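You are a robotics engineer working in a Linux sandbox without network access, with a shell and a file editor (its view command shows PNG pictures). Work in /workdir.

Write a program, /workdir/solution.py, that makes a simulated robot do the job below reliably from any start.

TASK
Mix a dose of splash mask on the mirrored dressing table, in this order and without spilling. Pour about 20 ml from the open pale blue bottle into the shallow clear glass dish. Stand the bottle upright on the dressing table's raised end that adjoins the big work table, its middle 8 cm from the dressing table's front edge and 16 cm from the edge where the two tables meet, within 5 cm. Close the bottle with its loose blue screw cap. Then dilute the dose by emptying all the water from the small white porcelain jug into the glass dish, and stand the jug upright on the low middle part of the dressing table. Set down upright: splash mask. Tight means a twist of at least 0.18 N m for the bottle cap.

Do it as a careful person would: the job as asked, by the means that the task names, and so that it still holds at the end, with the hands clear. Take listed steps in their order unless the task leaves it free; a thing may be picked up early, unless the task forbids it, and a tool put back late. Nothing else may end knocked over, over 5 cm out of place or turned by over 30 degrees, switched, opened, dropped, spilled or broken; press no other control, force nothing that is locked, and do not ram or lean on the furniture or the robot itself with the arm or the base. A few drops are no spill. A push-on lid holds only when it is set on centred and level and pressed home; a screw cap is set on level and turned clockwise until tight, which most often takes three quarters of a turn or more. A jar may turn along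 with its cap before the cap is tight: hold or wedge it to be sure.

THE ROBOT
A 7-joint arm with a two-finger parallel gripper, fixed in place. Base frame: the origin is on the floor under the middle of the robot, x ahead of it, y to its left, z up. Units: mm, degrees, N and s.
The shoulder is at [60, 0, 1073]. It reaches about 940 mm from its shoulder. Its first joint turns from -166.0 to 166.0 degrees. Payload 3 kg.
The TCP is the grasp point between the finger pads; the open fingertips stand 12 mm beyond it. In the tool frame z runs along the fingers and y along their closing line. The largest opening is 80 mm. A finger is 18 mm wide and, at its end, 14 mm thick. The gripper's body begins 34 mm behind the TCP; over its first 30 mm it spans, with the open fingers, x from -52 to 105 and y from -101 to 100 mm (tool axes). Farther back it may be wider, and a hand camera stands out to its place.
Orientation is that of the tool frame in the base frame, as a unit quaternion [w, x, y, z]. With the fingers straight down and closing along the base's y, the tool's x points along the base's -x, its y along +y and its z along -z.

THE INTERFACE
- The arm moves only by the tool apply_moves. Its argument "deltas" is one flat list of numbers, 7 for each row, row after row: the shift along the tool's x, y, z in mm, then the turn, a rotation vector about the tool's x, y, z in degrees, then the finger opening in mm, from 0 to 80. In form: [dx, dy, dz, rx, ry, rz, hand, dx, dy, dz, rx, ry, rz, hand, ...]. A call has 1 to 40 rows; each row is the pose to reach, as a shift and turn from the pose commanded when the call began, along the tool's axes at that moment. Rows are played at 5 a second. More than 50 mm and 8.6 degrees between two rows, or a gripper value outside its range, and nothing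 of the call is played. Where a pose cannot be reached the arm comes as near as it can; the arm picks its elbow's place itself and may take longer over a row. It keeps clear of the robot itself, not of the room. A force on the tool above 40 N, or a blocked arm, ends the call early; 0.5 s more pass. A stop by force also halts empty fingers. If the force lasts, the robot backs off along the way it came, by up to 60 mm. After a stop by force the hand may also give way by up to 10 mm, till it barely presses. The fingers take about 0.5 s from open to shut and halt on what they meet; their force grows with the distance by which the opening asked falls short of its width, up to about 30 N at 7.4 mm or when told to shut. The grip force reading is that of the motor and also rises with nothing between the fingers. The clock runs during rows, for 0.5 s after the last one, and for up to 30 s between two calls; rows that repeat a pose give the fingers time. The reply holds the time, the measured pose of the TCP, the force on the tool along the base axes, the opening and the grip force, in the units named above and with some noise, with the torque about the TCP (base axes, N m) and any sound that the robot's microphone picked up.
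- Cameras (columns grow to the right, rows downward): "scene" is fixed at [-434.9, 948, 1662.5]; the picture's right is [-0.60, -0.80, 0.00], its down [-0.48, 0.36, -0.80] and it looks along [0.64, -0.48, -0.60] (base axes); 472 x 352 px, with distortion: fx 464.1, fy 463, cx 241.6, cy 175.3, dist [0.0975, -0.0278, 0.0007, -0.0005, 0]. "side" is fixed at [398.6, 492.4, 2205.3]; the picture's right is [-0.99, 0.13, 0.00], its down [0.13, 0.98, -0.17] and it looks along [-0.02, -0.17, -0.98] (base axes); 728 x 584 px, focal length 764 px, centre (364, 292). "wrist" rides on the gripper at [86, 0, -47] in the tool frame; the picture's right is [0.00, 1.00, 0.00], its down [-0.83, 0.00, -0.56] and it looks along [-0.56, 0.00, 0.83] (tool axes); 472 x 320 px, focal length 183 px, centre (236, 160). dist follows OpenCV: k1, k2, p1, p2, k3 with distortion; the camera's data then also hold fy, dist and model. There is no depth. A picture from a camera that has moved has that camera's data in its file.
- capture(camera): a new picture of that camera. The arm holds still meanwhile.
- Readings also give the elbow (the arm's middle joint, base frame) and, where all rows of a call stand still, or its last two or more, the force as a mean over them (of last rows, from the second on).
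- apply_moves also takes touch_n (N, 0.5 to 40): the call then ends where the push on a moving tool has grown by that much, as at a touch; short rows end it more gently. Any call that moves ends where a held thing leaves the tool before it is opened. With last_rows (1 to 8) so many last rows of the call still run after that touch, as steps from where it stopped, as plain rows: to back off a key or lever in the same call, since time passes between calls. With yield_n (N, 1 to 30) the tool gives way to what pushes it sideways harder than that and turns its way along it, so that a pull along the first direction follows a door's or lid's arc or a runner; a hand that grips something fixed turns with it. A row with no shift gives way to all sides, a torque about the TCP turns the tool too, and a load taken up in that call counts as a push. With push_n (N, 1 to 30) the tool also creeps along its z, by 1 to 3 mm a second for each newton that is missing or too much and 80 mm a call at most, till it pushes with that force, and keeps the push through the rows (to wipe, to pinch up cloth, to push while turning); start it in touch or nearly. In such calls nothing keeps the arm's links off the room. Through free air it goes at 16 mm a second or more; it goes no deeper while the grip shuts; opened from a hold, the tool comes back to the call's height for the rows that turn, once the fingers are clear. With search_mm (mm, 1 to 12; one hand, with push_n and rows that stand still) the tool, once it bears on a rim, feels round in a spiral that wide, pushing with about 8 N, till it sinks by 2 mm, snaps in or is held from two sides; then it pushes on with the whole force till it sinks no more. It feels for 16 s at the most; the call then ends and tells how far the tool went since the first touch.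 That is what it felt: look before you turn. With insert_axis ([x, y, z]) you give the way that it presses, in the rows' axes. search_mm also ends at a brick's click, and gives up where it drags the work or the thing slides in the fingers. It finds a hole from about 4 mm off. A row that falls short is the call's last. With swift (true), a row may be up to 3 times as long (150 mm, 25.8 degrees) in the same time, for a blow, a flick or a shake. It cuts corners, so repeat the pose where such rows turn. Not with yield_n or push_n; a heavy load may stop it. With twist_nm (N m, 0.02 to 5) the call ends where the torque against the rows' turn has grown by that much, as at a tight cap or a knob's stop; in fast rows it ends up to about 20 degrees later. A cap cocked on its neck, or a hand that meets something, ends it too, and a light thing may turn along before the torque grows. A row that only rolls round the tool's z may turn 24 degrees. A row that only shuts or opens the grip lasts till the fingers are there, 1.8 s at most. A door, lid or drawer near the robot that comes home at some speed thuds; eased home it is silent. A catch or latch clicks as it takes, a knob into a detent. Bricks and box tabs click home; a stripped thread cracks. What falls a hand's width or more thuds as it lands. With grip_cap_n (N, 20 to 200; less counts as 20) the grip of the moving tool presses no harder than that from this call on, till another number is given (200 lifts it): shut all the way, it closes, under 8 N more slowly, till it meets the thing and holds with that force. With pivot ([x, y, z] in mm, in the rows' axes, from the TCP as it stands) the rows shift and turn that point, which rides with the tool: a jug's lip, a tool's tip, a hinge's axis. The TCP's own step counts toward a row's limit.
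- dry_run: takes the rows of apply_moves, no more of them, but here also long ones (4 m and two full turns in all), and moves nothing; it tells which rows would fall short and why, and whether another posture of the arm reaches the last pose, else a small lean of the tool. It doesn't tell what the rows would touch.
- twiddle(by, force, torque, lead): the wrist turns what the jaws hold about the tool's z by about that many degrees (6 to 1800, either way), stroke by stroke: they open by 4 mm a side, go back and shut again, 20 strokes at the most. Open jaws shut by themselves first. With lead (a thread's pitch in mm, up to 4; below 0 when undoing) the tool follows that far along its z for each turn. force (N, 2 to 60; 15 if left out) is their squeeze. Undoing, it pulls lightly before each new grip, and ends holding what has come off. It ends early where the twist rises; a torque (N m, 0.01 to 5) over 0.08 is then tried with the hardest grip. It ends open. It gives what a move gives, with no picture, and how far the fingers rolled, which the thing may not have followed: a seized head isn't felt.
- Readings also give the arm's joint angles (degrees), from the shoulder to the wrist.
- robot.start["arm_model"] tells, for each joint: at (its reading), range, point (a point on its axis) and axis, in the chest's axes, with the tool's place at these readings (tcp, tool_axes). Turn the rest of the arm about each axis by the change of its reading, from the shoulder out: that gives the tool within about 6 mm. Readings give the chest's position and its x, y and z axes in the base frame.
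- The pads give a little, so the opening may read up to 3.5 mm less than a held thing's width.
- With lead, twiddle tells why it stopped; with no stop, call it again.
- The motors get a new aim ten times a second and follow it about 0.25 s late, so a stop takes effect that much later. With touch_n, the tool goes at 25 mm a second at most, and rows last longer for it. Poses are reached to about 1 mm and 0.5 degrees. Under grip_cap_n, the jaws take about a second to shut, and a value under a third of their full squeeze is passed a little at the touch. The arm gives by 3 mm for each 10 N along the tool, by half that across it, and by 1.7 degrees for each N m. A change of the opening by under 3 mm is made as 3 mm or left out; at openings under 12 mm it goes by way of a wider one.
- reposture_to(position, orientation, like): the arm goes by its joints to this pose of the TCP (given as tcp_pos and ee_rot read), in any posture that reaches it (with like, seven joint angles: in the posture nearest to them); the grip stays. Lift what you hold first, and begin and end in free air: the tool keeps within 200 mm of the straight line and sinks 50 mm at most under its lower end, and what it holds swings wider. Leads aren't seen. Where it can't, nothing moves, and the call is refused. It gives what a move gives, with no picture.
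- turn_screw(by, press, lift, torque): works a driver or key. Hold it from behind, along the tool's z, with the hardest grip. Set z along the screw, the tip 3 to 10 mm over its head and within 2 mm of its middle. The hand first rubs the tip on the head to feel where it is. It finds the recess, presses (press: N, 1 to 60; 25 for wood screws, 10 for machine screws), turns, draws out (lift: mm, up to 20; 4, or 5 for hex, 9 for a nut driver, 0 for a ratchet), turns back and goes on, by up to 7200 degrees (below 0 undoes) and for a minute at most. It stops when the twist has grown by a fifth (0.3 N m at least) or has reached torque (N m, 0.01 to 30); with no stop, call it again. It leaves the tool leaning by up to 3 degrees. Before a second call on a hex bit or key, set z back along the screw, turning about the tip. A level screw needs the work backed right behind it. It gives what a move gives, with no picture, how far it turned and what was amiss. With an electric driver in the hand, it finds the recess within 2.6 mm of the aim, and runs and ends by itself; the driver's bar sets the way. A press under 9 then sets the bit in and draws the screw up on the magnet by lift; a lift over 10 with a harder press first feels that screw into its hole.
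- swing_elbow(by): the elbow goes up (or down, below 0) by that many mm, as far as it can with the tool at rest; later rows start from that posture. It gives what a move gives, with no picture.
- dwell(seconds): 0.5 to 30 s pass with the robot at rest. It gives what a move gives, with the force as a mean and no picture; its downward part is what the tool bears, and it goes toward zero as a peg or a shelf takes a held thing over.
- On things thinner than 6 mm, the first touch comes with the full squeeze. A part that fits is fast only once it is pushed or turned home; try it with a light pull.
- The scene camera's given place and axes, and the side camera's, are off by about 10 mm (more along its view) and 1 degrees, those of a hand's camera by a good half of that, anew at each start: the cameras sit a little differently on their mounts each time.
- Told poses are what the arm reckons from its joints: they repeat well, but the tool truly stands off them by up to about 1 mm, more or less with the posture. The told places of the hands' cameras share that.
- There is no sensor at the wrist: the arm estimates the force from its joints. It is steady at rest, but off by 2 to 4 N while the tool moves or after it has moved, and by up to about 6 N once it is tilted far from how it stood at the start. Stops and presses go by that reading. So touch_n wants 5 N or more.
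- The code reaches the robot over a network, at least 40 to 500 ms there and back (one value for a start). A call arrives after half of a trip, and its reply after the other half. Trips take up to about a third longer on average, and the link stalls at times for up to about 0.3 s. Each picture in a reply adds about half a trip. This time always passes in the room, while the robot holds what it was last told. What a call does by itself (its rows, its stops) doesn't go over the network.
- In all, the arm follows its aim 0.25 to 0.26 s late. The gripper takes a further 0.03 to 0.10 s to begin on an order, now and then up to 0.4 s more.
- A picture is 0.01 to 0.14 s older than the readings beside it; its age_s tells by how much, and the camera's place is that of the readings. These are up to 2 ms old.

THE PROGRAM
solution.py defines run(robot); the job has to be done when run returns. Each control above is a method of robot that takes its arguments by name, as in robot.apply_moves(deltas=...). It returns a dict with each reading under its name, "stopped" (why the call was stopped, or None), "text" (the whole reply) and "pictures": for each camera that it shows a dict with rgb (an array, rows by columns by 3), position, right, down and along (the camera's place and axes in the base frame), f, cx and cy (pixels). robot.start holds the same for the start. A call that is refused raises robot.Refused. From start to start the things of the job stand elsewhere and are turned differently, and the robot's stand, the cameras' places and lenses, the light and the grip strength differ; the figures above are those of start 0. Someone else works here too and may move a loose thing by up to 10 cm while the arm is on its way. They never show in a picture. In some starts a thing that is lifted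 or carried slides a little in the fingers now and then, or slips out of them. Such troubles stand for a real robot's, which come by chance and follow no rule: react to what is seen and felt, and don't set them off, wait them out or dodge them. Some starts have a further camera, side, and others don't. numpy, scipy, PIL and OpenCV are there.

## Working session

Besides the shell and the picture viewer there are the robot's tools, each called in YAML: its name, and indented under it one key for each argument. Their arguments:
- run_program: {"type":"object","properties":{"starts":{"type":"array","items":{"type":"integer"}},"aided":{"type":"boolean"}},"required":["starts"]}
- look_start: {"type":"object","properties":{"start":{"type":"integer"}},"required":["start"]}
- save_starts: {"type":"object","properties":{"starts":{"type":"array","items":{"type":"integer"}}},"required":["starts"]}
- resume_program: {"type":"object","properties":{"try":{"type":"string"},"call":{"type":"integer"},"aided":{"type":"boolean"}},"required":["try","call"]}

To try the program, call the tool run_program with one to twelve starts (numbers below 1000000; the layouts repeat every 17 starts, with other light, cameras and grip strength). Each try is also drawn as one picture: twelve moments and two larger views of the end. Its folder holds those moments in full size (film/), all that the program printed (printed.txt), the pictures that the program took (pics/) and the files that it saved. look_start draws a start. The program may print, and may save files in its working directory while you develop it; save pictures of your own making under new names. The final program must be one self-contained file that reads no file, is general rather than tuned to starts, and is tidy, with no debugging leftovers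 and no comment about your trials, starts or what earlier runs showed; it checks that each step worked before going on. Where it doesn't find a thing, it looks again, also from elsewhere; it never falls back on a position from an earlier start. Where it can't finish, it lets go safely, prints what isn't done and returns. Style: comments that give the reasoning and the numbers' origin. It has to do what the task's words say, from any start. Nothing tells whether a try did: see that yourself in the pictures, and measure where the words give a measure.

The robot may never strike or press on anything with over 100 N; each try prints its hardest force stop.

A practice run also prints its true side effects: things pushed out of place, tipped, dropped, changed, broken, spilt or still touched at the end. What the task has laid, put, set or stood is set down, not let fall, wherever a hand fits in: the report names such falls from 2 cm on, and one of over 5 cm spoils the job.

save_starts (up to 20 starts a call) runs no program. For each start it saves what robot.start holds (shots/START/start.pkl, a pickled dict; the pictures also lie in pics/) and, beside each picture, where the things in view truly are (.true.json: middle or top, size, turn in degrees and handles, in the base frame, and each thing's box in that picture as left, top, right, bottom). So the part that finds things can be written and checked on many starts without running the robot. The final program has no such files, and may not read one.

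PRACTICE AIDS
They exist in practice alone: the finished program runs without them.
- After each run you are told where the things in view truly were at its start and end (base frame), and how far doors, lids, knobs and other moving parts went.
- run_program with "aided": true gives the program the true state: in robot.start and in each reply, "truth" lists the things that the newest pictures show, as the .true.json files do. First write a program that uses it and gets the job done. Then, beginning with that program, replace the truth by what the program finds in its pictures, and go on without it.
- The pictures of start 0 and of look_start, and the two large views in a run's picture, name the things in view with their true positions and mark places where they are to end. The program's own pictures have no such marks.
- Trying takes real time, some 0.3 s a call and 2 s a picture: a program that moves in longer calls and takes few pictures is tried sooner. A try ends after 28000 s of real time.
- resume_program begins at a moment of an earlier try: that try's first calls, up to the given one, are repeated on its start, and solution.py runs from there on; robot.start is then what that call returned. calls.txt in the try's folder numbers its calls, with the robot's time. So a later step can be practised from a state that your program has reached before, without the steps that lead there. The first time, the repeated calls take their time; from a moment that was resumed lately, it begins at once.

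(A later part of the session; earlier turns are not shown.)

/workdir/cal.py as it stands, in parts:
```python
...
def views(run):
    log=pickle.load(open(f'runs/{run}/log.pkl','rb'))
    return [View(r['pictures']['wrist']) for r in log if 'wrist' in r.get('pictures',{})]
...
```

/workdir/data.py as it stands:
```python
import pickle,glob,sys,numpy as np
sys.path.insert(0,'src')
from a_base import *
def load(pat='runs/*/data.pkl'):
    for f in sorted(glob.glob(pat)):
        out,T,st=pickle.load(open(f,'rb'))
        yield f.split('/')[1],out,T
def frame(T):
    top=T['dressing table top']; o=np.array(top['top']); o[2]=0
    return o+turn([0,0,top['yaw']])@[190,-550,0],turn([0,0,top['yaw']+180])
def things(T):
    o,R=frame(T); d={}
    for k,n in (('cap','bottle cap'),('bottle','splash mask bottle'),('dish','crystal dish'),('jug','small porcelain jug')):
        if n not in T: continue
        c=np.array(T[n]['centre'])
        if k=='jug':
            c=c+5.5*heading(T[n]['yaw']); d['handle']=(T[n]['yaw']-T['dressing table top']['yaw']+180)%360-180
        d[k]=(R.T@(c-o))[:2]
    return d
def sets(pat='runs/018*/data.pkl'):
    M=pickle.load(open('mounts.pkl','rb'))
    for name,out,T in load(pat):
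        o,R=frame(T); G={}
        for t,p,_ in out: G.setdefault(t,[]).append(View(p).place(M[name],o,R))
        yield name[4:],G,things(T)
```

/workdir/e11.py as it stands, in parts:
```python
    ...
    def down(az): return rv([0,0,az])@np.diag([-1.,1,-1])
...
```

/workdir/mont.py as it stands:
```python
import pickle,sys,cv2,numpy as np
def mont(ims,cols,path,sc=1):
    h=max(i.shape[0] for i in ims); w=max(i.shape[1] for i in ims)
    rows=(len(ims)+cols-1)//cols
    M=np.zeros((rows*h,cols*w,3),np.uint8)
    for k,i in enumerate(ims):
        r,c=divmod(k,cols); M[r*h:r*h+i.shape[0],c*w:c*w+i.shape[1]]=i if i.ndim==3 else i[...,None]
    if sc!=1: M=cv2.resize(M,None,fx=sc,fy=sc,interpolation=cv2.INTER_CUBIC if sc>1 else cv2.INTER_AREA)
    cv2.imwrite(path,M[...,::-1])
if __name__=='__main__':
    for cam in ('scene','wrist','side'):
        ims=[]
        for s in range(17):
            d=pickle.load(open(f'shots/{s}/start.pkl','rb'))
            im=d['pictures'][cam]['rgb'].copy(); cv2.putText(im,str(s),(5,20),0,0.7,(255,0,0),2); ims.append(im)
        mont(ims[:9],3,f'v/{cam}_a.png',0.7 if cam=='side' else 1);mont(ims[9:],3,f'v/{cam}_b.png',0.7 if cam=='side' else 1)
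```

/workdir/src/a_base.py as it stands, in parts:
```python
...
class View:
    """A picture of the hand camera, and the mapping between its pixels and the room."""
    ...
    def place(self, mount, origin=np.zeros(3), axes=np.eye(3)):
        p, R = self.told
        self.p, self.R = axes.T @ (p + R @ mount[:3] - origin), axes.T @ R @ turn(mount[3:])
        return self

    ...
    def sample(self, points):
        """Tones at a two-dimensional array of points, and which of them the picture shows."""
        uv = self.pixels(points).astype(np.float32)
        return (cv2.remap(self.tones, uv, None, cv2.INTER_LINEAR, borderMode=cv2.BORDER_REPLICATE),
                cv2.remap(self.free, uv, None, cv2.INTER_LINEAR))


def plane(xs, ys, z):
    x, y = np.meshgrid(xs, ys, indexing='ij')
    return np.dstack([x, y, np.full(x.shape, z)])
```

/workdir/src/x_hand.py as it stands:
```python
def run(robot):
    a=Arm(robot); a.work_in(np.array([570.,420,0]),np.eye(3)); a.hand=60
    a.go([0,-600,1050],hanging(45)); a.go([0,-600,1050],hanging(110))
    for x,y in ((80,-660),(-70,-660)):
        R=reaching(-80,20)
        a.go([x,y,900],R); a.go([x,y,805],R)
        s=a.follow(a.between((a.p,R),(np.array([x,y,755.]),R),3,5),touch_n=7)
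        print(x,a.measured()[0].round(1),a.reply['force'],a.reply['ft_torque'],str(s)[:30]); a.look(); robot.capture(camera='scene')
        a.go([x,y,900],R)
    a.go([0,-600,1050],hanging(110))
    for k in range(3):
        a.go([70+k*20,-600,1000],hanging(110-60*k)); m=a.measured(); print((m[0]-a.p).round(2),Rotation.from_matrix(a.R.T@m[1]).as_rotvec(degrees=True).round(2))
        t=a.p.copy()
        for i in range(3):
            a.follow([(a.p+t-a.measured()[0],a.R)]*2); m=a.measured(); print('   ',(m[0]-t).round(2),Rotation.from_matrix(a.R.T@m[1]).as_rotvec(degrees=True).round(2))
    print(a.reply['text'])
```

View /workdir/v/a.png

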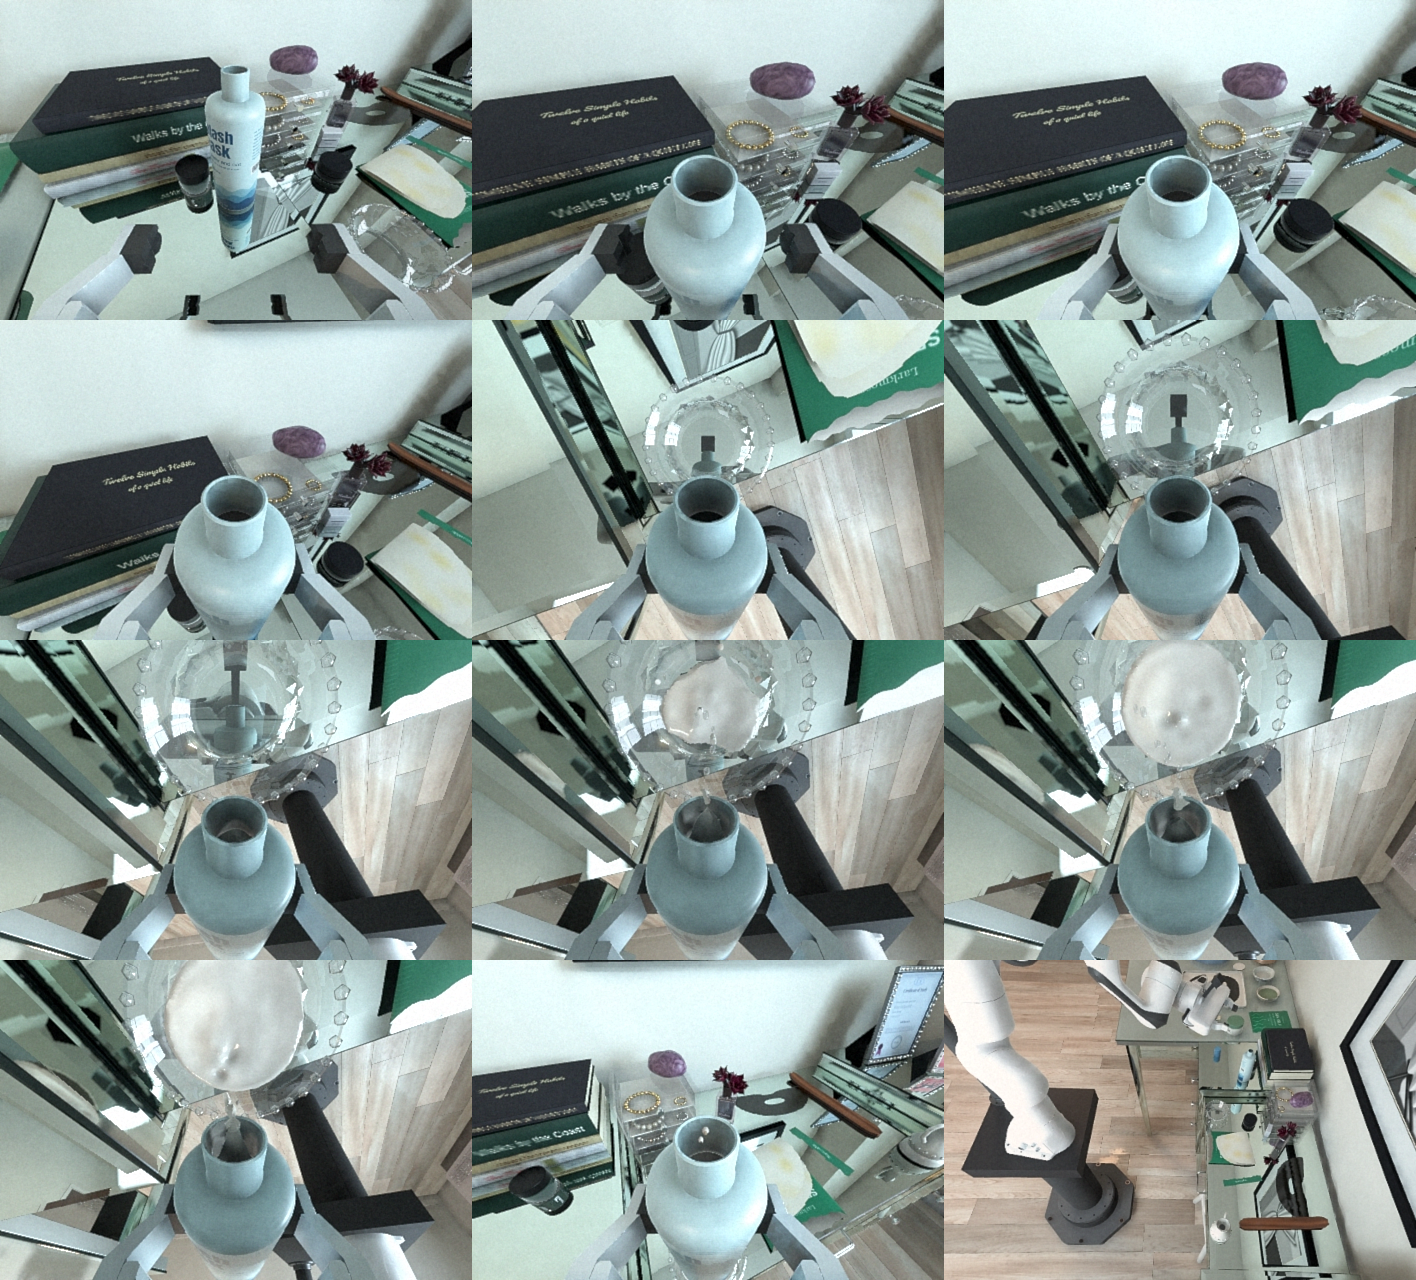

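```bash
cd /workdir && cat > q2.py <<'E'
import pickle,sys,numpy as np
from data import *
from mont import mont
L=pickle.load(open('runs/005_start4/log.pkl','rb'))
P=[r['pictures']['wrist'] for r in L if r.get('pictures') and 'wrist' in r['pictures']]
M=pickle.load(open('mounts.pkl','rb')); print(M.keys())
from e_cal import Calibration
ims=[]
for i in (28,32,33,34,35,36,37,38):
    v=View(P[i]).place(np.zeros(6))
    g=np.arange(-50,50,.5)
    t,s=v.sample(plane(632+g,94+g,763))
    ims.append(np.vstack([np.clip((t[...,0]-4)*150,0,255),np.clip(128-t[...,1]*800,0,255),np.clip(128-t[...,2]*800,0,255)]).astype(np.uint8))
mont(ims,8,'v/a.png')
E
python q2.py; cat runs/005_start4/calls.txt | tail -5; ls runs/006_start4 runs/007_start4; cat runs/006_start4/printed.txt runs/007_start4/printed.txt | cut -c1-300
```

```text
dict_keys(['018_start10', '018_start11', '018_start12', '018_start13', '018_start14', '018_start15', '018_start16', '018_start21', '018_start25', '017_start0', '017_start1', '017_start2', '017_start3', '017_start5', '017_start6', '017_start7', '017_start8', '017_start9'])
90 93.2 s apply_moves
91 94.4 s apply_moves
92 95.9 s apply_moves
93 98.4 s apply_moves
94 98.5 s capture
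runs/006_start4:
calls.txt
film
film.png
log.pkl
pics
printed.txt
solution.py

runs/007_start4:
calls.txt
film
film.png
log.pkl
pics
printed.txt
solution.py
dict_keys(['stopped', 'text', 'clock', 'tcp_pos', 'ee_rot', 'force', 'ft_torque', 'opening', 'grasp_force', 'joint angles', 'elbow', 'chest position', 'chest axes', 'taken', 'truth', 'pictures', 'arm_model'])
short 62.2 clock: 102.8
tcp_pos: [615.6, -127.4, 939.9]
ee_rot: [0.124, 0.752, -0.147, 0.631]
force: [1.9, 2.1, -0.7]
ft_torque: [-0.13, 0.33, 0.06]
opening: 40.9
grasp_force: 21.7
joint angles: [48.6, 19.4, -56.2, 142.2, -163.6, 50.0, 8.3]
elbow: [210.0, 66.0, 1355.9]
out of reach, approached as far as the arm can: row 12 (row 12: joint 5 at its end (1 is at the shoulder); short by 5.0 mm and 0.0 degrees)
joints allow a turn about the tool's z of: [120.0, -240.0]
chest position: [0.1, -0.0, 1073.1]
chest axes: [[1.0, -0.0001, -0.0001], [0.0001, 1.0, 0.0], [0.0001, 0.0, 1.0]]
short 64.1 clock: 103.9
tcp_pos: [613.3, -124.8, 935.6]
ee_rot: [0.12, 0.77, -0.154, 0.608]
force: [1.6, 1.9, -0.1]
ft_torque: [0.18, 0.32, -0.03]
opening: 40.9
grasp_force: 20.8
joint angles: [26.1, 12.3, -35.0, 141.9, -163.8, 47.8, -0.6]
elbow: [200.9, 15.7, 1367.0]
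out of reach, approached as far as the arm can: row 2 (row 2: joint 5 at its end (1 is at the shoulder); short by 4.0 mm and 2.0 degrees)
joints allow a turn about the tool's z of: [120.0, -210.0]
chest position: [-0.0, 0.1, 1073.1]
chest axes: [[1.0, 0.0, 0.0], [0.0, 1.0, 0.0], [0.0, 0.0, 1.0]]
20 clock=103.9 tcp_pos=[613.3, -124.8, 935.6] force=[1.6, 1.9, -0.1] ft_torque=[0.18, 0.32, -0.03] opening=40.9 grasp_force=20.8 joint angles=[26.1, 12.3, -35.0, 141.9, -163.8, 47.8, -0.6] None
short 62.0 clock: 106.1
tcp_pos: [611.9, -125.0, 885.0]
ee_rot: [0.093, 0.865, -0.173, 0.462]
force: [2.0, 0.6, -0.8]
ft_torque: [0.08, 0.29, 0.33]
opening: 40.9
grasp_force: 21.3
joint angles: [9.9, 17.5, -21.5, 131.1, -163.7, 23.2, -3.1]
elbow: [231.1, -0.9, 1350.8]
joints allow a turn about the tool's z of: [220.0, -200.0]
chest position: [-0.0, 0.1, 1073.1]
chest axes: [[1.0, 0.0, 0.0], [0.0, 1.0, 0.0], [0.0, 0.0, 1.0]]
40 clock=106.1 tcp_pos=[611.9, -125.0, 885.0] force=[2.0, 0.6, -0.8] ft_torque=[0.08, 0.29, 0.33] opening=40.9 grasp_force=21.3 joint angles=[9.9, 17.5, -21.5, 131.1, -163.7, 23.2, -3.1] None
short 63.0 clock: 107.9
tcp_pos: [613.0, -125.4, 856.0]
ee_rot: [0.071, 0.917, -0.181, 0.347]
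force: [0.7, 1.2, 0.8]
ft_torque: [-0.07, 0.38, 0.23]
opening: 40.9
grasp_force: 20.0
joint angles: [1.6, 24.1, -15.7, 120.6, -159.6, 5.0, -9.2]
elbow: [262.1, -17.1, 1329.0]
joints allow a turn about the tool's z of: [230.0, -200.0]
chest position: [-0.0, 0.1, 1073.1]
chest axes: [[1.0, 0.0, 0.0], [0.0, 1.0, 0.0], [0.0, 0.0, 1.0]]
55 clock=107.9 tcp_pos=[613.0, -125.4, 856.0] force=[0.7, 1.2, 0.8] ft_torque=[-0.07, 0.38, 0.23] opening=40.9 grasp_force=20.0 joint angles=[1.6, 24.1, -15.7, 120.6, -159.6, 5.0, -9.2] None
short 63.5 clock: 110.4
tcp_pos: [610.0, -123.6, 847.8]
ee_rot: [0.03, 0.971, -0.193, 0.14]
force: [0.3, 0.6, -0.9]
ft_torque: [-0.01, 0.21, 0.22]
opening: 40.7
grasp_force: 20.6
joint angles: [10.0, 40.2, -31.5, 98.8, -148.1, -32.5, -15.0]
elbow: [321.1, 1.9, 1269.0]
joints allow a turn about the tool's z of: [130.0, -200.0]
chest position: [0.1, 0.1, 1073.1]
chest axes: [[1.0, 0.0, -0.0001], [0.0, 1.0, 0.0], [0.0001, 0.0, 1.0]]
80 clock=110.4 tcp_pos=[610.0, -123.6, 847.8] force=[0.3, 0.6, -0.9] ft_torque=[-0.01, 0.21, 0.22] opening=40.7 grasp_force=20.6 joint angles=[10.0, 40.2, -31.5, 98.8, -148.1, -32.5, -15.0] None
short 60.7 clock: 111.5
tcp_pos: [607.8, -123.3, 848.2]
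ee_rot: [0.025, 0.973, -0.193, 0.126]
force: [2.1, 0.8, -0.7]
ft_torque: [-0.04, 0.26, 0.18]
opening: 40.7
grasp_force: 20.2
joint angles: [1.3, 38.8, -18.8, 96.2, -163.2, -33.0, -2.6]
elbow: [319.2, -21.1, 1270.9]
out of reach, approached as far as the arm can: row 2 (row 2: joint 5, 6 at its end (1 is at the shoulder); short by 4.0 mm and 4.0 degrees)
joints allow a turn about the tool's z of: [120.0, -200.0]
chest position: [0.1, 0.1, 1073.1]
chest axes: [[1.0, 0.0, -0.0001], [0.0, 1.0, 0.0], [0.0001, 0.0, 1.0]]
88 clock=111.5 tcp_pos=[607.8, -123.3, 848.2] force=[2.1, 0.8, -0.7] ft_torque=[-0.04, 0.26, 0.18] opening=40.7 grasp_force=20.2 joint angles=[1.3, 38.8, -18.8, 96.2, -163.2, -33.0, -2.6] None
short 59.7 clock: 112.8
tcp_pos: [605.7, -122.2, 848.1]
ee_rot: [0.024, 0.973, -0.193, 0.127]
force: [2.6, 0.9, -0.1]
ft_torque: [-0.06, 0.46, 0.07]
opening: 40.7
grasp_force: 20.6
joint angles: [1.5, 38.4, -18.9, 96.8, -163.1, -32.7, -2.7]
elbow: [317.9, -20.0, 1271.9]
out of reach, approached as far as the arm can: row 3 (row 3: joint 5, 6 at its end (1 is at the shoulder); short by 4.0 mm and 3.0 degrees)
joints allow a turn about the tool's z of: [120.0, -200.0]
chest position: [-0.0, 0.1, 1073.1]
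chest axes: [[1.0, 0.0, 0.0], [0.0, 1.0, 0.0], [0.0, 0.0, 1.0]]
short 60.9 clock: 120.9
tcp_pos: [610.6, -124.4, 838.5]
ee_rot: [0.06, 0.928, -0.184, 0.318]
force: [0.2, 0.6, -1.1]
ft_torque: [-0.26, 0.22, 0.03]
opening: 40.7
grasp_force: 21.0
joint angles: [-6.4, 26.4, -9.1, 119.0, -152.9, 2.7, -18.3]
elbow: [269.9, -36.8, 1320.0]
joints allow a turn about the tool's z of: [230.0, -200.0]
chest position: [-0.1, 0.1, 1073.1]
chest axes: [[1.0, 0.0, 0.0001], [0.0, 1.0, 0.0], [-0.0001, 0.0, 1.0]]
dict_keys(['stopped', 'text', 'clock', 'tcp_pos', 'ee_rot', 'force', 'ft_torque', 'opening', 'grasp_force', 'joint angles', 'elbow', 'chest position', 'chest axes', 'taken', 'pictures', 'arm_model'])
```

View /workdir/v/a.png

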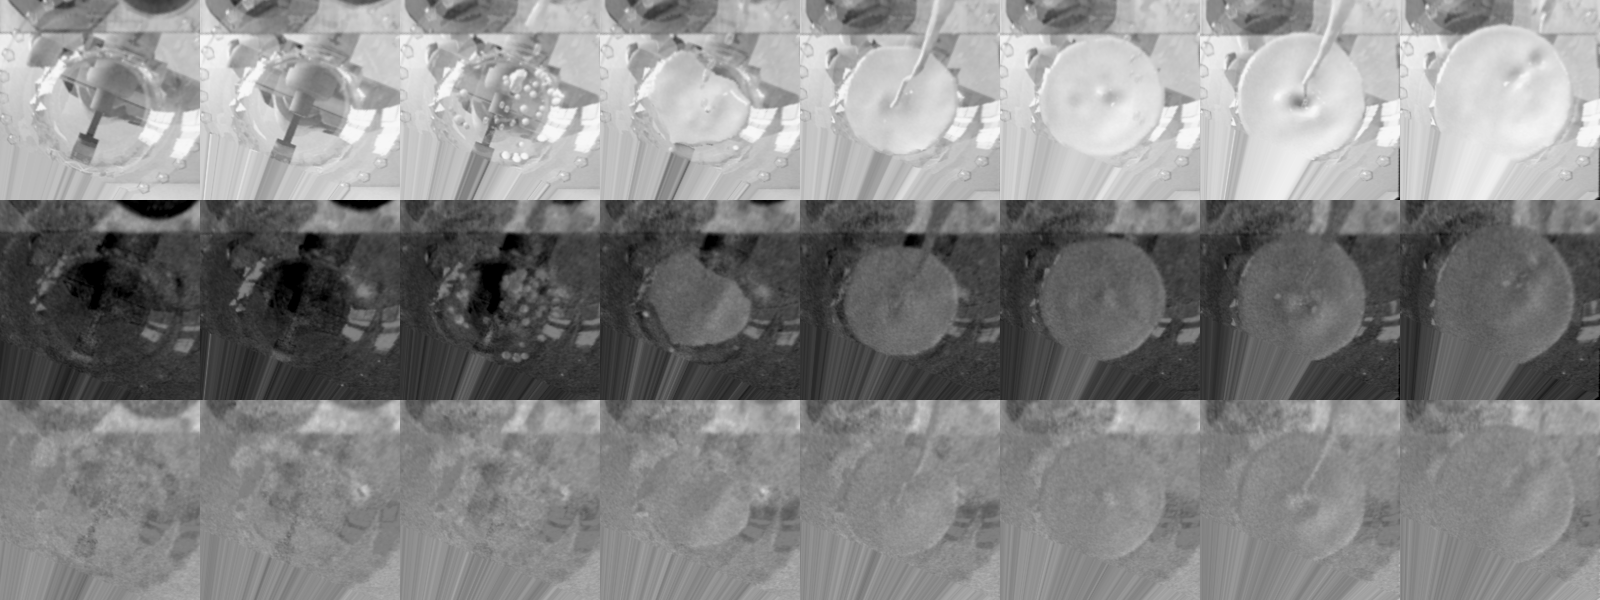

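```bash
cd /workdir && mkdir -p old && mv src/*.py old/ && cp old/a_base.py old/d_find.py old/e_cal.py old/b_table.py old/c_arm.py . 2>/dev/null; rm -f a_base.py d_find.py e_cal.py b_table.py c_arm.py
cat > src/a_base.py <<'E'
"""Mixes a dose of splash mask on the mirrored dressing table.

Everything is found with the hand camera and planned in the table's frame: the origin is on the
floor under the corner where the front edge meets the work table, x runs toward the wall and y
toward the work table. Azimuths count anticlockwise from x. Units are mm, degrees and N.
"""
from dataclasses import dataclass

import cv2
import numpy as np
from scipy.optimize import least_squares, minimize
from scipy.spatial.transform import Rotation

# The dressing table, as measured: two raised ends, level with the work table, and a low middle.
HIGH, LOW = 800.0, 754.0
NEAR_STEP, FAR_STEP = -245.0, -855.0
UP = np.array([0.0, 0.0, 1.0])


class Trouble(Exception):
    """A step did not work out."""


def turn(vector):
    """Rotation matrix of a rotation vector in degrees."""
    return Rotation.from_rotvec(np.asarray(vector, float), degrees=True).as_matrix()


def heading(azimuth):
    """Level unit vector, or vectors, at an azimuth."""
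    a = np.radians(azimuth)
    return np.stack([np.cos(a), np.sin(a), np.zeros_like(a)], -1)


def azimuth_of(vector):
    return np.degrees(np.arctan2(vector[1], vector[0]))


def at(place, z):
    return np.array([place[0], place[1], z], float)


def apart(a, b):
    """Distance as seen from above."""
    return np.hypot(a[0] - b[0], a[1] - b[1])


def plane(xs, ys, z):
    x, y = np.meshgrid(xs, ys, indexing='ij')
    return np.dstack([x, y, np.full(x.shape, z)])


def climb(score, start, step):
    """The nearest maximum of a function, and its height."""
    start = np.asarray(start, float)
    simplex = start + np.eye(len(start) + 1, len(start)) * step
    result = minimize(lambda x: -score(x), start, method='Nelder-Mead',
                      options=dict(initial_simplex=simplex, xatol=0.03, fatol=1e-3))
    return result.x, -result.fun


ROUND = heading(np.arange(0, 360, 5.0))


@dataclass(frozen=True)
class Thing:
    name: str
    ground: float   # height of the top that it stands on
    height: float   # of its round upper edge above that
    radius: float   # of that edge
    region: tuple   # x from, x to, y from, y to: the part of that top which is free to stand on
    hover: float    # height of the TCP for a close look: the fingers clear whatever stands near
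    sure: float     # a match this good is the thing: midway between its score and the clutter's

    @property
    def top(self):
        return self.ground + self.height


BOTTLE = Thing('bottle', HIGH, 134.3, 8.2, (10, 230, -240, 40), 1000, 0.55)
CAP = Thing('cap', HIGH, 30, 12.5, (5, 230, -240, 40), 965, 0.52)
DISH = Thing('dish', LOW, 30.5, 42.5, (35, 240, -830, -275), 935, 0.08)
JUG = Thing('jug', LOW, 82.5, 18, (30, 250, -840, -265), 930, 0.5)


E
cat > src/b_see.py <<'E'
from a_base import *
# ---------------------------------------------------------------------------------------- seeing

class View:
    """A picture of the hand camera, and the mapping between its pixels and the room."""

    def __init__(self, picture):
        self.rgb = picture['rgb']
        self.f = picture['f']
        self.centre = np.array([picture['cx'], picture['cy']]) - 0.5
        u, _, vt = np.linalg.svd(np.array([picture['right'], picture['down'], picture['along']]).T)
        self.told = np.array(picture['position'], float), u @ vt
        self.p, self.R = self.told
        # Brightness, green less red and blue less green. As logarithms, their differences
        # depend neither on the exposure nor on the colour cast.
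        r, g, b = np.log(cv2.GaussianBlur(self.rgb.astype(np.float32), (0, 0), 0.6) + 30).transpose(2, 0, 1)
        self.tones = np.dstack([(r + g + b) / 3, g - r, b - g])
        # The fingers fill the lowest third of the picture.
        self.free = np.ones(r.shape, np.float32)
        self.free[215:] = 0

    def place(self, mount, origin=np.zeros(3), axes=np.eye(3)):
        """Corrects the told pose by the mount's error and puts it into the given frame."""
        p, R = self.told
        self.p, self.R = axes.T @ (p + R @ mount[:3] - origin), axes.T @ R @ turn(mount[3:])
        return self

    def pixels(self, points):
        q = (points - self.p) @ self.R
        return q[..., :2] / np.maximum(q[..., 2:], 1e-3) * self.f + self.centre

    def rays(self, pixels):
        d = np.c_[(pixels - self.centre) / self.f, np.ones(len(pixels))] @ self.R.T
        return d / np.linalg.norm(d, axis=1, keepdims=True)

    def sample(self, points):
        """Tones at a two-dimensional array of points, and which of them the picture shows."""
        uv = self.pixels(points).astype(np.float32)
        return (cv2.remap(self.tones, uv, None, cv2.INTER_LINEAR, borderMode=cv2.BORDER_REPLICATE),
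                cv2.remap(self.free, uv, None, cv2.INTER_LINEAR))


class Calibration:
    """Finds how the hand camera sits on its mount: a shift and a turn in its own axes.

    The arm's poses are exact, so the right mount is the one under which the two rays to each
    feature that two pictures share do meet.
    """

    def __init__(self):
        self.marks, self.pairs, self.mount = [], [], np.zeros(6)

    def add(self, view):
        # Features match best when each picture is first redrawn as if taken straight down.
        view.place(self.mount)
        f, size = 200, 640
        level = np.array([[f, 0, -size / 2], [0, -f, -size / 2], [0, 0, -1.0]])
        lens = np.array([[view.f, 0, view.centre[0]], [0, view.f, view.centre[1]], [0, 0, 1]])
        warp = level @ view.R @ np.linalg.inv(lens)
        grey = cv2.warpPerspective(cv2.cvtColor(view.rgb, cv2.COLOR_RGB2GRAY), warp, (size, size),
                                   flags=cv2.INTER_CUBIC, borderMode=cv2.BORDER_REPLICATE)
        shown = cv2.erode(cv2.warpPerspective(view.free, warp, (size, size)).astype(np.uint8), np.ones((7, 7)))
        points, codes = cv2.SIFT_create(contrastThreshold=0.015, enable_precise_upscale=True).detectAndCompute(grey, shown)
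        if len(points) < 20:
            return
        pixels = cv2.perspectiveTransform(np.array([[point.pt for point in points]]), np.linalg.inv(warp))[0]
        angles = np.array([point.angle for point in points])
        codes = np.sqrt(codes / codes.sum(1, keepdims=True))
        for other, its_pixels, its_angles, its_codes in self.marks:
            if np.linalg.norm(view.p - other.place(self.mount).p) < 40:
                continue
            alike = (abs((angles[:, None] - its_angles + 180) % 360 - 180) < 25).astype(np.uint8)
            found = [two[0] for two in cv2.BFMatcher().knnMatch(codes, its_codes, k=2, mask=alike)
                     if len(two) == 2 and two[0].distance < 0.75 * two[1].distance]
            if len(found) < 8:
                continue
            here, there = pixels[[m.queryIdx for m in found]], its_pixels[[m.trainIdx for m in found]]
            near = abs(self.miss(view, other, here, there)) < 15
            if near.sum() >= 8:
                self.pairs.append((view, other, here[near], there[near]))
        self.marks.append((view, pixels, angles, codes))

    @staticmethod
    def miss(a, b, in_a, in_b):
        """By how many pixels matched rays pass each other."""
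        rays_a, rays_b, base = a.rays(in_a), b.rays(in_b), (b.p - a.p) / np.linalg.norm(b.p - a.p)
        across_a, across_b = np.cross(base, rays_a), np.cross(base, rays_b)
        return a.f * (across_a * rays_b).sum(1) / np.sqrt((across_a ** 2 + across_b ** 2).sum(1) + 1e-6)

    def solve(self):
        spread = np.array([6, 6, 12, 0.6, 0.6, 0.6])    # the mount's stated error

        def misses(mount):
            for view, *_ in self.marks:
                view.place(mount)
            return np.concatenate([self.miss(*pair) for pair in self.pairs] + [0.3 * mount / spread])

        for pixels in (3, 1, 0.4):
            self.mount = least_squares(misses, self.mount, bounds=(-4 * spread, 4 * spread), loss='cauchy',
                                       f_scale=pixels, x_scale=spread, xtol=1e-4).x
        return self.mount


def find_table(views):
    """Match (0 to 1), yaw and corner of the two tables: an L of greenish glass over a wooden floor."""
    step = 10
    grid = np.arange(-1200, 1200, step)
    green, seen = 0, 0
    for view in views:
        tones, shown = view.sample(plane(grid, grid, HIGH))
        green, seen = green + shown * tones[..., 1], seen + shown
    green = green / np.maximum(seen, 1e-3)
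    shown = (seen > 0.5).astype(np.float32)
    around = cv2.blur(green * shown, (25, 25)) / (cv2.blur(shown, (25, 25)) + 1e-3)
    greener = shown * np.tanh((green - around) / 0.015)
    # The pattern is a 60 mm band on either side of the dressing table's front (1100 long)
    # and of the work table's end, which stands out from it by 340.
    x, y, _ = (plane(np.arange(-400, 80, step), np.arange(-1100, 400, step), 0) + step / 2).transpose(2, 0, 1)
    inside = np.maximum(x, np.minimum(y, x + 340))
    outline = (np.sign(inside) * (abs(inside) < 60)).astype(np.float32)
    best = (-np.inf,)
    for yaw in range(-180, 180, 2):
        axes = turn([0, 0, yaw])
        index = ((plane(grid, grid, 0) @ axes.T)[..., 1::-1] - grid[0]) / step
        turned = cv2.remap(greener, index.astype(np.float32), None, cv2.INTER_LINEAR)
        score = cv2.filter2D(turned, -1, outline / abs(outline).sum(), anchor=(1100 // step, 400 // step),
                             borderType=cv2.BORDER_CONSTANT)
        i, j = np.unravel_index(score.argmax(), score.shape)
        if score[i, j] > best[0]:
            best = score[i, j], yaw, axes @ [grid[i] - step / 2, grid[j] - step / 2, 0]
    return best


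def fit_table(views):
    """Turn and shift that lay the table's frame exactly on the edges of the raised tops."""
    edges = np.array([np.linspace(at(a, HIGH), at(b, HIGH), 50) for a, b in (
        ((0, -10), (0, NEAR_STEP + 10)), ((0, FAR_STEP - 10), (0, -1090)), ((-10, 0), (-320, 0)))])
    inward = heading(np.array([[0], [0], [90]]))

    def contrast(x, width):
        total = 0
        for view in views:
            (glass, a), (floor, b) = (view.sample((edges + side * inward) @ turn([0, 0, x[2] / 10]).T + at(x, 0))
                                      for side in (width, -width))
            total += (a * b * np.tanh((glass[..., 1] - floor[..., 1]) / 0.06)).mean()
        return total

    x = np.zeros(3)
    for width in (12, 6, 3):
        x, _ = climb(lambda x: contrast(x, width), x, width)
    return x[2] / 10, at(x, 0)


def round_kernel(xs, ys, radius, width, waves):
    """A ring with so many complex waves round it, the grid widened for it, and the slice back."""
    step = xs[1] - xs[0]
    n = int(radius / step) + 4
    x, y, _ = plane(*[np.arange(-n, n + 1) * step] * 2, 0).transpose(2, 0, 1)
    ring = np.exp(-0.5 * ((np.hypot(x, y) - radius) / width) ** 2)
    return ((ring / ring.sum() * np.exp(1j * waves * np.arctan2(y, x))).astype(np.complex64),
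            [np.arange(-n, len(v) + n) * step + v[0] for v in (xs, ys)], np.s_[n:-n, n:-n])


def ring_map(views, xs, ys, z, radius):
    """For each centre on a grid, how well (up to 1) edges follow a level circle in all views.

    Mirror images and things at other heights shift from view to view, and so drop out.
    """
    step = xs[1] - xs[0]
    ring, wide, back = round_kernel(xs, ys, radius, 0.6 * step, 2)
    total, seen = 0, 0
    for view in views:
        tones, shown = view.sample(plane(*wide, z))
        shown = cv2.erode(shown, np.ones((3, 3)))
        gx, gy = np.gradient(tones * np.float32([1, 2, 2]), axis=(0, 1))
        # Squaring the gradient makes dark-to-light and light-to-dark count alike.
        edge = ((gx + 1j * gy) ** 2).sum(2) * shown / ((gx ** 2 + gy ** 2).sum(2) + (0.012 * step) ** 2)
        edge = edge.astype(np.complex64)
        total = total + cv2.filter2D(edge.real, -1, ring.real) + cv2.filter2D(edge.imag, -1, ring.imag)
        seen = seen + cv2.filter2D(shown, -1, abs(ring))
    return (total / np.maximum(seen, min(2, len(views))))[back]


def dish_map(views, xs, ys):
    """The clear dish shows by the 30 beads round its rim, and by the circles of rim and foot."""
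    step = xs[1] - xs[0]
    beads, wide, back = round_kernel(xs, ys, DISH.radius, 0.8, 30)
    spots, seen = 0, 0
    for view in views:
        tones, shown = view.sample(plane(*wide, DISH.top))
        fine, coarse = (cv2.GaussianBlur(tones[..., 0], (0, 0), mm / step) for mm in (0.7, 1.5))
        detail = fine - coarse
        spots = spots + shown * detail / np.sqrt(cv2.GaussianBlur(detail ** 2, (0, 0), 3 / step) + 0.012 ** 2)
        seen = seen + shown
    spots = (spots / np.sqrt(np.maximum(seen, 1))).astype(np.float32)
    beaded = np.hypot(cv2.filter2D(spots, -1, beads.real), cv2.filter2D(spots, -1, beads.imag))[back]
    circles = sum(weight * ring_map(views, xs, ys, z, radius) for weight, z, radius in (
        (1, DISH.top, DISH.radius), (0.5, LOW + 3, 23), (0.5, LOW + 2, 26)))
    return cv2.GaussianBlur(beaded, (0, 0), 0.7) * np.maximum(circles, 0)


def search(views, thing, around=None, reach=0):
    """The best place for a thing in its region, or within reach of a place, and the match there."""
    x0, x1, y0, y1 = thing.region
    if around is not None:
        x0, x1 = max(x0, around[0] - reach), min(x1, around[0] + reach)
        y0, y1 = max(y0, around[1] - reach), min(y1, around[1] + reach)
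    xs, ys = np.arange(x0, x1 + 2.0), np.arange(y0, y1 + 2.0)
    score = dish_map(views, xs, ys) if thing is DISH else ring_map(views, xs, ys, thing.top, thing.radius)
    i, j = np.unravel_index(score.argmax(), score.shape)
    return np.array([xs[i], ys[j], thing.ground]), score[i, j]


def ring_score(views, centre, radius, spokes=ROUND):
    """Mean strength (0 to 1) of the edges across one circle."""
    total = 0
    for view in views:
        (inner, outer), _ = view.sample(centre + np.array([radius - 0.5, radius + 0.5])[:, None, None] * spokes)
        change = np.linalg.norm((outer - inner) * [1, 2, 2], axis=1)
        total += (change / (change + 0.075)).mean()
    return total / len(views)


def find_handle(views, jug):
    """Azimuth of the jug's handle: a bow, 7 thick, in the colour of the rim and edged on both sides."""
    azimuths = np.arange(-180, 180, 3.0)
    bow = np.array([(28, 76), (33, 73), (36.5, 68), (38, 62), (37.5, 56), (35, 50)])    # radius, height
    points = jug + bow[:, :1, None] * heading(azimuths) + bow[:, 1:, None] * UP
    colour, edges = 0, 0
    for view in views:
        tones, _ = view.sample(points)
        rim = np.median(view.sample(jug + 18.5 * ROUND[None] + 81 * UP)[0][0], 0)
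        unlike = (np.linalg.norm((tones - rim)[..., 1:], axis=2) / 0.04
                  + np.maximum(rim[0] - tones[..., 0] - 0.25, 0) / 0.3)
        colour = colour + (1 / (1 + unlike ** 2)).mean(0)
        across = np.cross(np.gradient(points, axis=0), points - view.p)
        across /= np.linalg.norm(across, axis=2, keepdims=True)
        weaker = np.minimum(*(np.linalg.norm(
            (view.sample(points + 4.5 * side)[0] - view.sample(points + 2 * side)[0]) * [1, 2, 2], axis=2)
            for side in (across, -across)))
        edges = edges + (weaker / (weaker + 0.1)).mean(0)
    return azimuths[(colour * edges).argmax()]


E
cat > src/c_arm.py <<'E'
from a_base import *
# ---------------------------------------------------------------------------------------- moving

def hanging(azimuth, lean=0):
    """Axes of the tool. Without lean the fingers point down and the camera looks toward the azimuth.

    A lean swings the fingers away from the azimuth, till at 90 they are level with the camera on
    top. The closing line is always level.
    """
    return turn([0, 0, azimuth]) @ turn([0, lean, 0]) @ np.diag([-1.0, 1, -1])


class Arm:
    """Moves the tool between stations. A station is (place of the TCP, azimuth, lean)."""

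    def __init__(self, robot):
        self.robot, self.reply = robot, robot.start
        self.origin, self.axes, self.mount = np.zeros(3), np.eye(3), np.zeros(6)
        self.hand = 80.0
        self.p, self.R = self.measured()    # the commanded pose, from which rows count

    def measured(self):
        w, *xyz = self.reply['ee_rot']
        return (self.axes.T @ (self.reply['tcp_pos'] - self.origin),
                self.axes.T @ Rotation.from_quat(xyz + [w]).as_matrix())

    def shift_frame(self, yaw, origin):
        """Goes on in a frame that is turned and shifted so from the present one."""
        self.origin, self.axes = self.origin + self.axes @ origin, self.axes @ turn([0, 0, yaw])
        self.p, self.R = self.measured()

    def bearing(self, place):
        """Azimuth of a place as seen from the shoulder."""
        return azimuth_of(at(place, 0) - self.axes.T @ ([60, 0, 0] - self.origin))

    @property
    def azimuth(self):
        # The last joint lets the tool turn from 120 below the bearing to 210 above it.
        lowest = self.bearing(self.p) - 135
        return (azimuth_of(self.R[:, 1]) - 90 - lowest) % 360 + lowest

    @property
    def lean(self):
        return np.degrees(np.arctan2(-self.R[2, 0], -self.R[2, 2])) * -1

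    def path(self, stations, mm, degrees):
        poses, last = [], np.r_[self.p, self.azimuth, self.lean]
        for place, azimuth, lean in stations:
            goal = np.r_[place, azimuth, lean]
            n = int(max(np.linalg.norm((goal - last)[:3]) / mm, np.linalg.norm((goal - last)[3:]) / degrees)) + 1
            poses += [(x[:3], hanging(*x[3:])) for x in np.linspace(last, goal, n + 1)[1:]]
            last = goal
        return poses

    def rows(self, poses):
        return [float(v) for p, R in poses for v in (
            *self.R.T @ (p - self.p), *Rotation.from_matrix(self.R.T @ R).as_rotvec(degrees=True), self.hand)]

    def play(self, poses, **options):
        """Plays poses and tells why the robot stopped, if it did."""
        while poses:
            # A call has 40 rows at most, and its rotation vectors have to stay short of a half turn.
            n = 1
            while n < min(40, len(poses)) and np.trace(self.R.T @ poses[n][1]) > 1 + 2 * np.cos(np.radians(160)):
                n += 1
            self.reply = self.robot.apply_moves(deltas=self.rows(poses[:n]), **options)
            if self.reply['stopped'] or 'out of reach' in self.reply['text']:
                self.p, self.R = self.measured()
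                return self.reply['stopped'] or 'a pose is out of reach'
            (self.p, self.R), poses = poses[n - 1], poses[n:]
        return None

    def through(self, stations, mm=45, degrees=8):
        """Moves through free air. What the arm sags by at the end is made up in the next move."""
        poses = self.path(stations, mm, degrees)
        stopped = self.play(poses + poses[-1:] * 2)
        self.p, self.R = self.measured()
        if stopped and (self.reply['stopped'] or np.linalg.norm(self.p - poses[-1][0]) > 4):
            raise Trouble(f'the arm did not get through: {stopped}')

    def go(self, place, azimuth=None, lean=None, **pace):
        self.through([(place, self.azimuth if azimuth is None else azimuth, self.lean if lean is None else lean)], **pace)

    def roll(self, place, azimuth):
        """Turns the hanging tool on the spot; such rows may be three times as long."""
        self.go(place, self.azimuth, 0) if False else None
        self.go(place, azimuth, 0, degrees=8)

    def aim(self, place, azimuth, lean=0):
        """Goes to a station slowly, and again until the readings agree with it."""
        for _ in range(4):
            self.go(place, azimuth, lean, mm=15)
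            if apart(self.p, place) < 0.3 and abs(self.lean - lean) < 0.3:
                return

    def can(self, stations):
        """Whether the arm reaches these stations one after the other, starting from where it is."""
        poses = [(place, hanging(azimuth, lean)) for place, azimuth, lean in stations]
        return not self.robot.dry_run(deltas=self.rows(poses))['would fall short']

    def grip(self, opening):
        """Opens or shuts the fingers, and gives the opening that they stop at."""
        self.hand = opening
        self.play([(self.p, self.R)])
        self.play([(self.p, self.R)] * 2)
        return self.reply['opening']

    def touch_down(self, lowest):
        """Sinks at 10 mm/s until something bears the tool, and tells whether it does."""
        poses = self.path([(at(self.p, lowest), self.azimuth, self.lean)], 2, 8)
        return self.play([(p, self.R) for p, _ in poses], touch_n=6) is not None

    def look(self):
        picture = self.robot.capture(camera='wrist')['pictures']['wrist']
        return View(picture).place(self.mount, self.origin, self.axes)


E
grep -n "roll" old/x_hand.py | head -3; python - <<'E'
import sys; sys.path.insert(0,'/workdir/src')
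from c_arm import *
for az,l in ((30,20),(150,78),(100,-60),(-60,0)):
    R=hanging(az,l); print(azimuth_of(R[:,1])-90, np.degrees(np.arctan2(R[2,0],-R[2,2])), R[:,2].round(2), R[:,0].round(2))
E
grep -h "would fall" -r runs/018_start10/printed.txt | cut -c1-700
```

```text
30.000000000000014 19.999999999999996 [-0.3  -0.17 -0.94] [-0.81 -0.47  0.34]
-210.0 78.0 [ 0.85 -0.49 -0.21] [ 0.18 -0.1   0.98]
-260.0 -59.99999999999999 [-0.15  0.85 -0.5 ] [ 0.09 -0.49 -0.87]
-59.999999999999986 0.0 [ 0.  0. -1.] [-0.5   0.87  0.  ]
{'stopped': None, 'text': 'would fall short: row 2, 3, 4, 5, 6, 7, 8, 9, 10, 11 (row 2: joint 7 at its end (1 is at the shoulder); short by 0.0 mm and 80.0 degrees; another posture of the arm reaches the last pose)', 'would fall short': 'row 2, 3, 4, 5, 6, 7, 8, 9, 10, 11 (row 2: joint 7 at its end (1 is at the shoulder); short by 0.0 mm and 80.0 degrees; another posture of the arm reaches the last pose)', 'truth': [{'name': 'splash mask bottle', 'centre': [322.0, 647.0, 867.0], 'size': [44.0, 44.0, 134.0], 'yaw': -105.0, 'tilt': 0, 'foot_top_z': [800.0, 934.0]}, {'name': 'crystal dish', 'centre': [354.0, 495.0, 770.0], 'size': [88.0, 86.0, 31.0], 'yaw': -135.0, 'tilt': 0, 'foot_top_z': [754
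{'stopped': None, 'text': 'would fall short: row 2, 3, 4, 5, 6 (row 2: joint 7 at its end (1 is at the shoulder); short by 0.0 mm and 80.0 degrees; another posture of the arm reaches the last pose)', 'would fall short': 'row 2, 3, 4, 5, 6 (row 2: joint 7 at its end (1 is at the shoulder); short by 0.0 mm and 80.0 degrees; another posture of the arm reaches the last pose)', 'truth': [{'name': 'splash mask bottle', 'centre': [322.0, 647.0, 867.0], 'size': [44.0, 44.0, 134.0], 'yaw': -105.0, 'tilt': 0, 'foot_top_z': [800.0, 934.0]}, {'name': 'crystal dish', 'centre': [354.0, 495.0, 770.0], 'size': [88.0, 86.0, 31.0], 'yaw': -135.0, 'tilt': 0, 'foot_top_z': [754.0, 785.0]}, {'name': 'dressing ta
```

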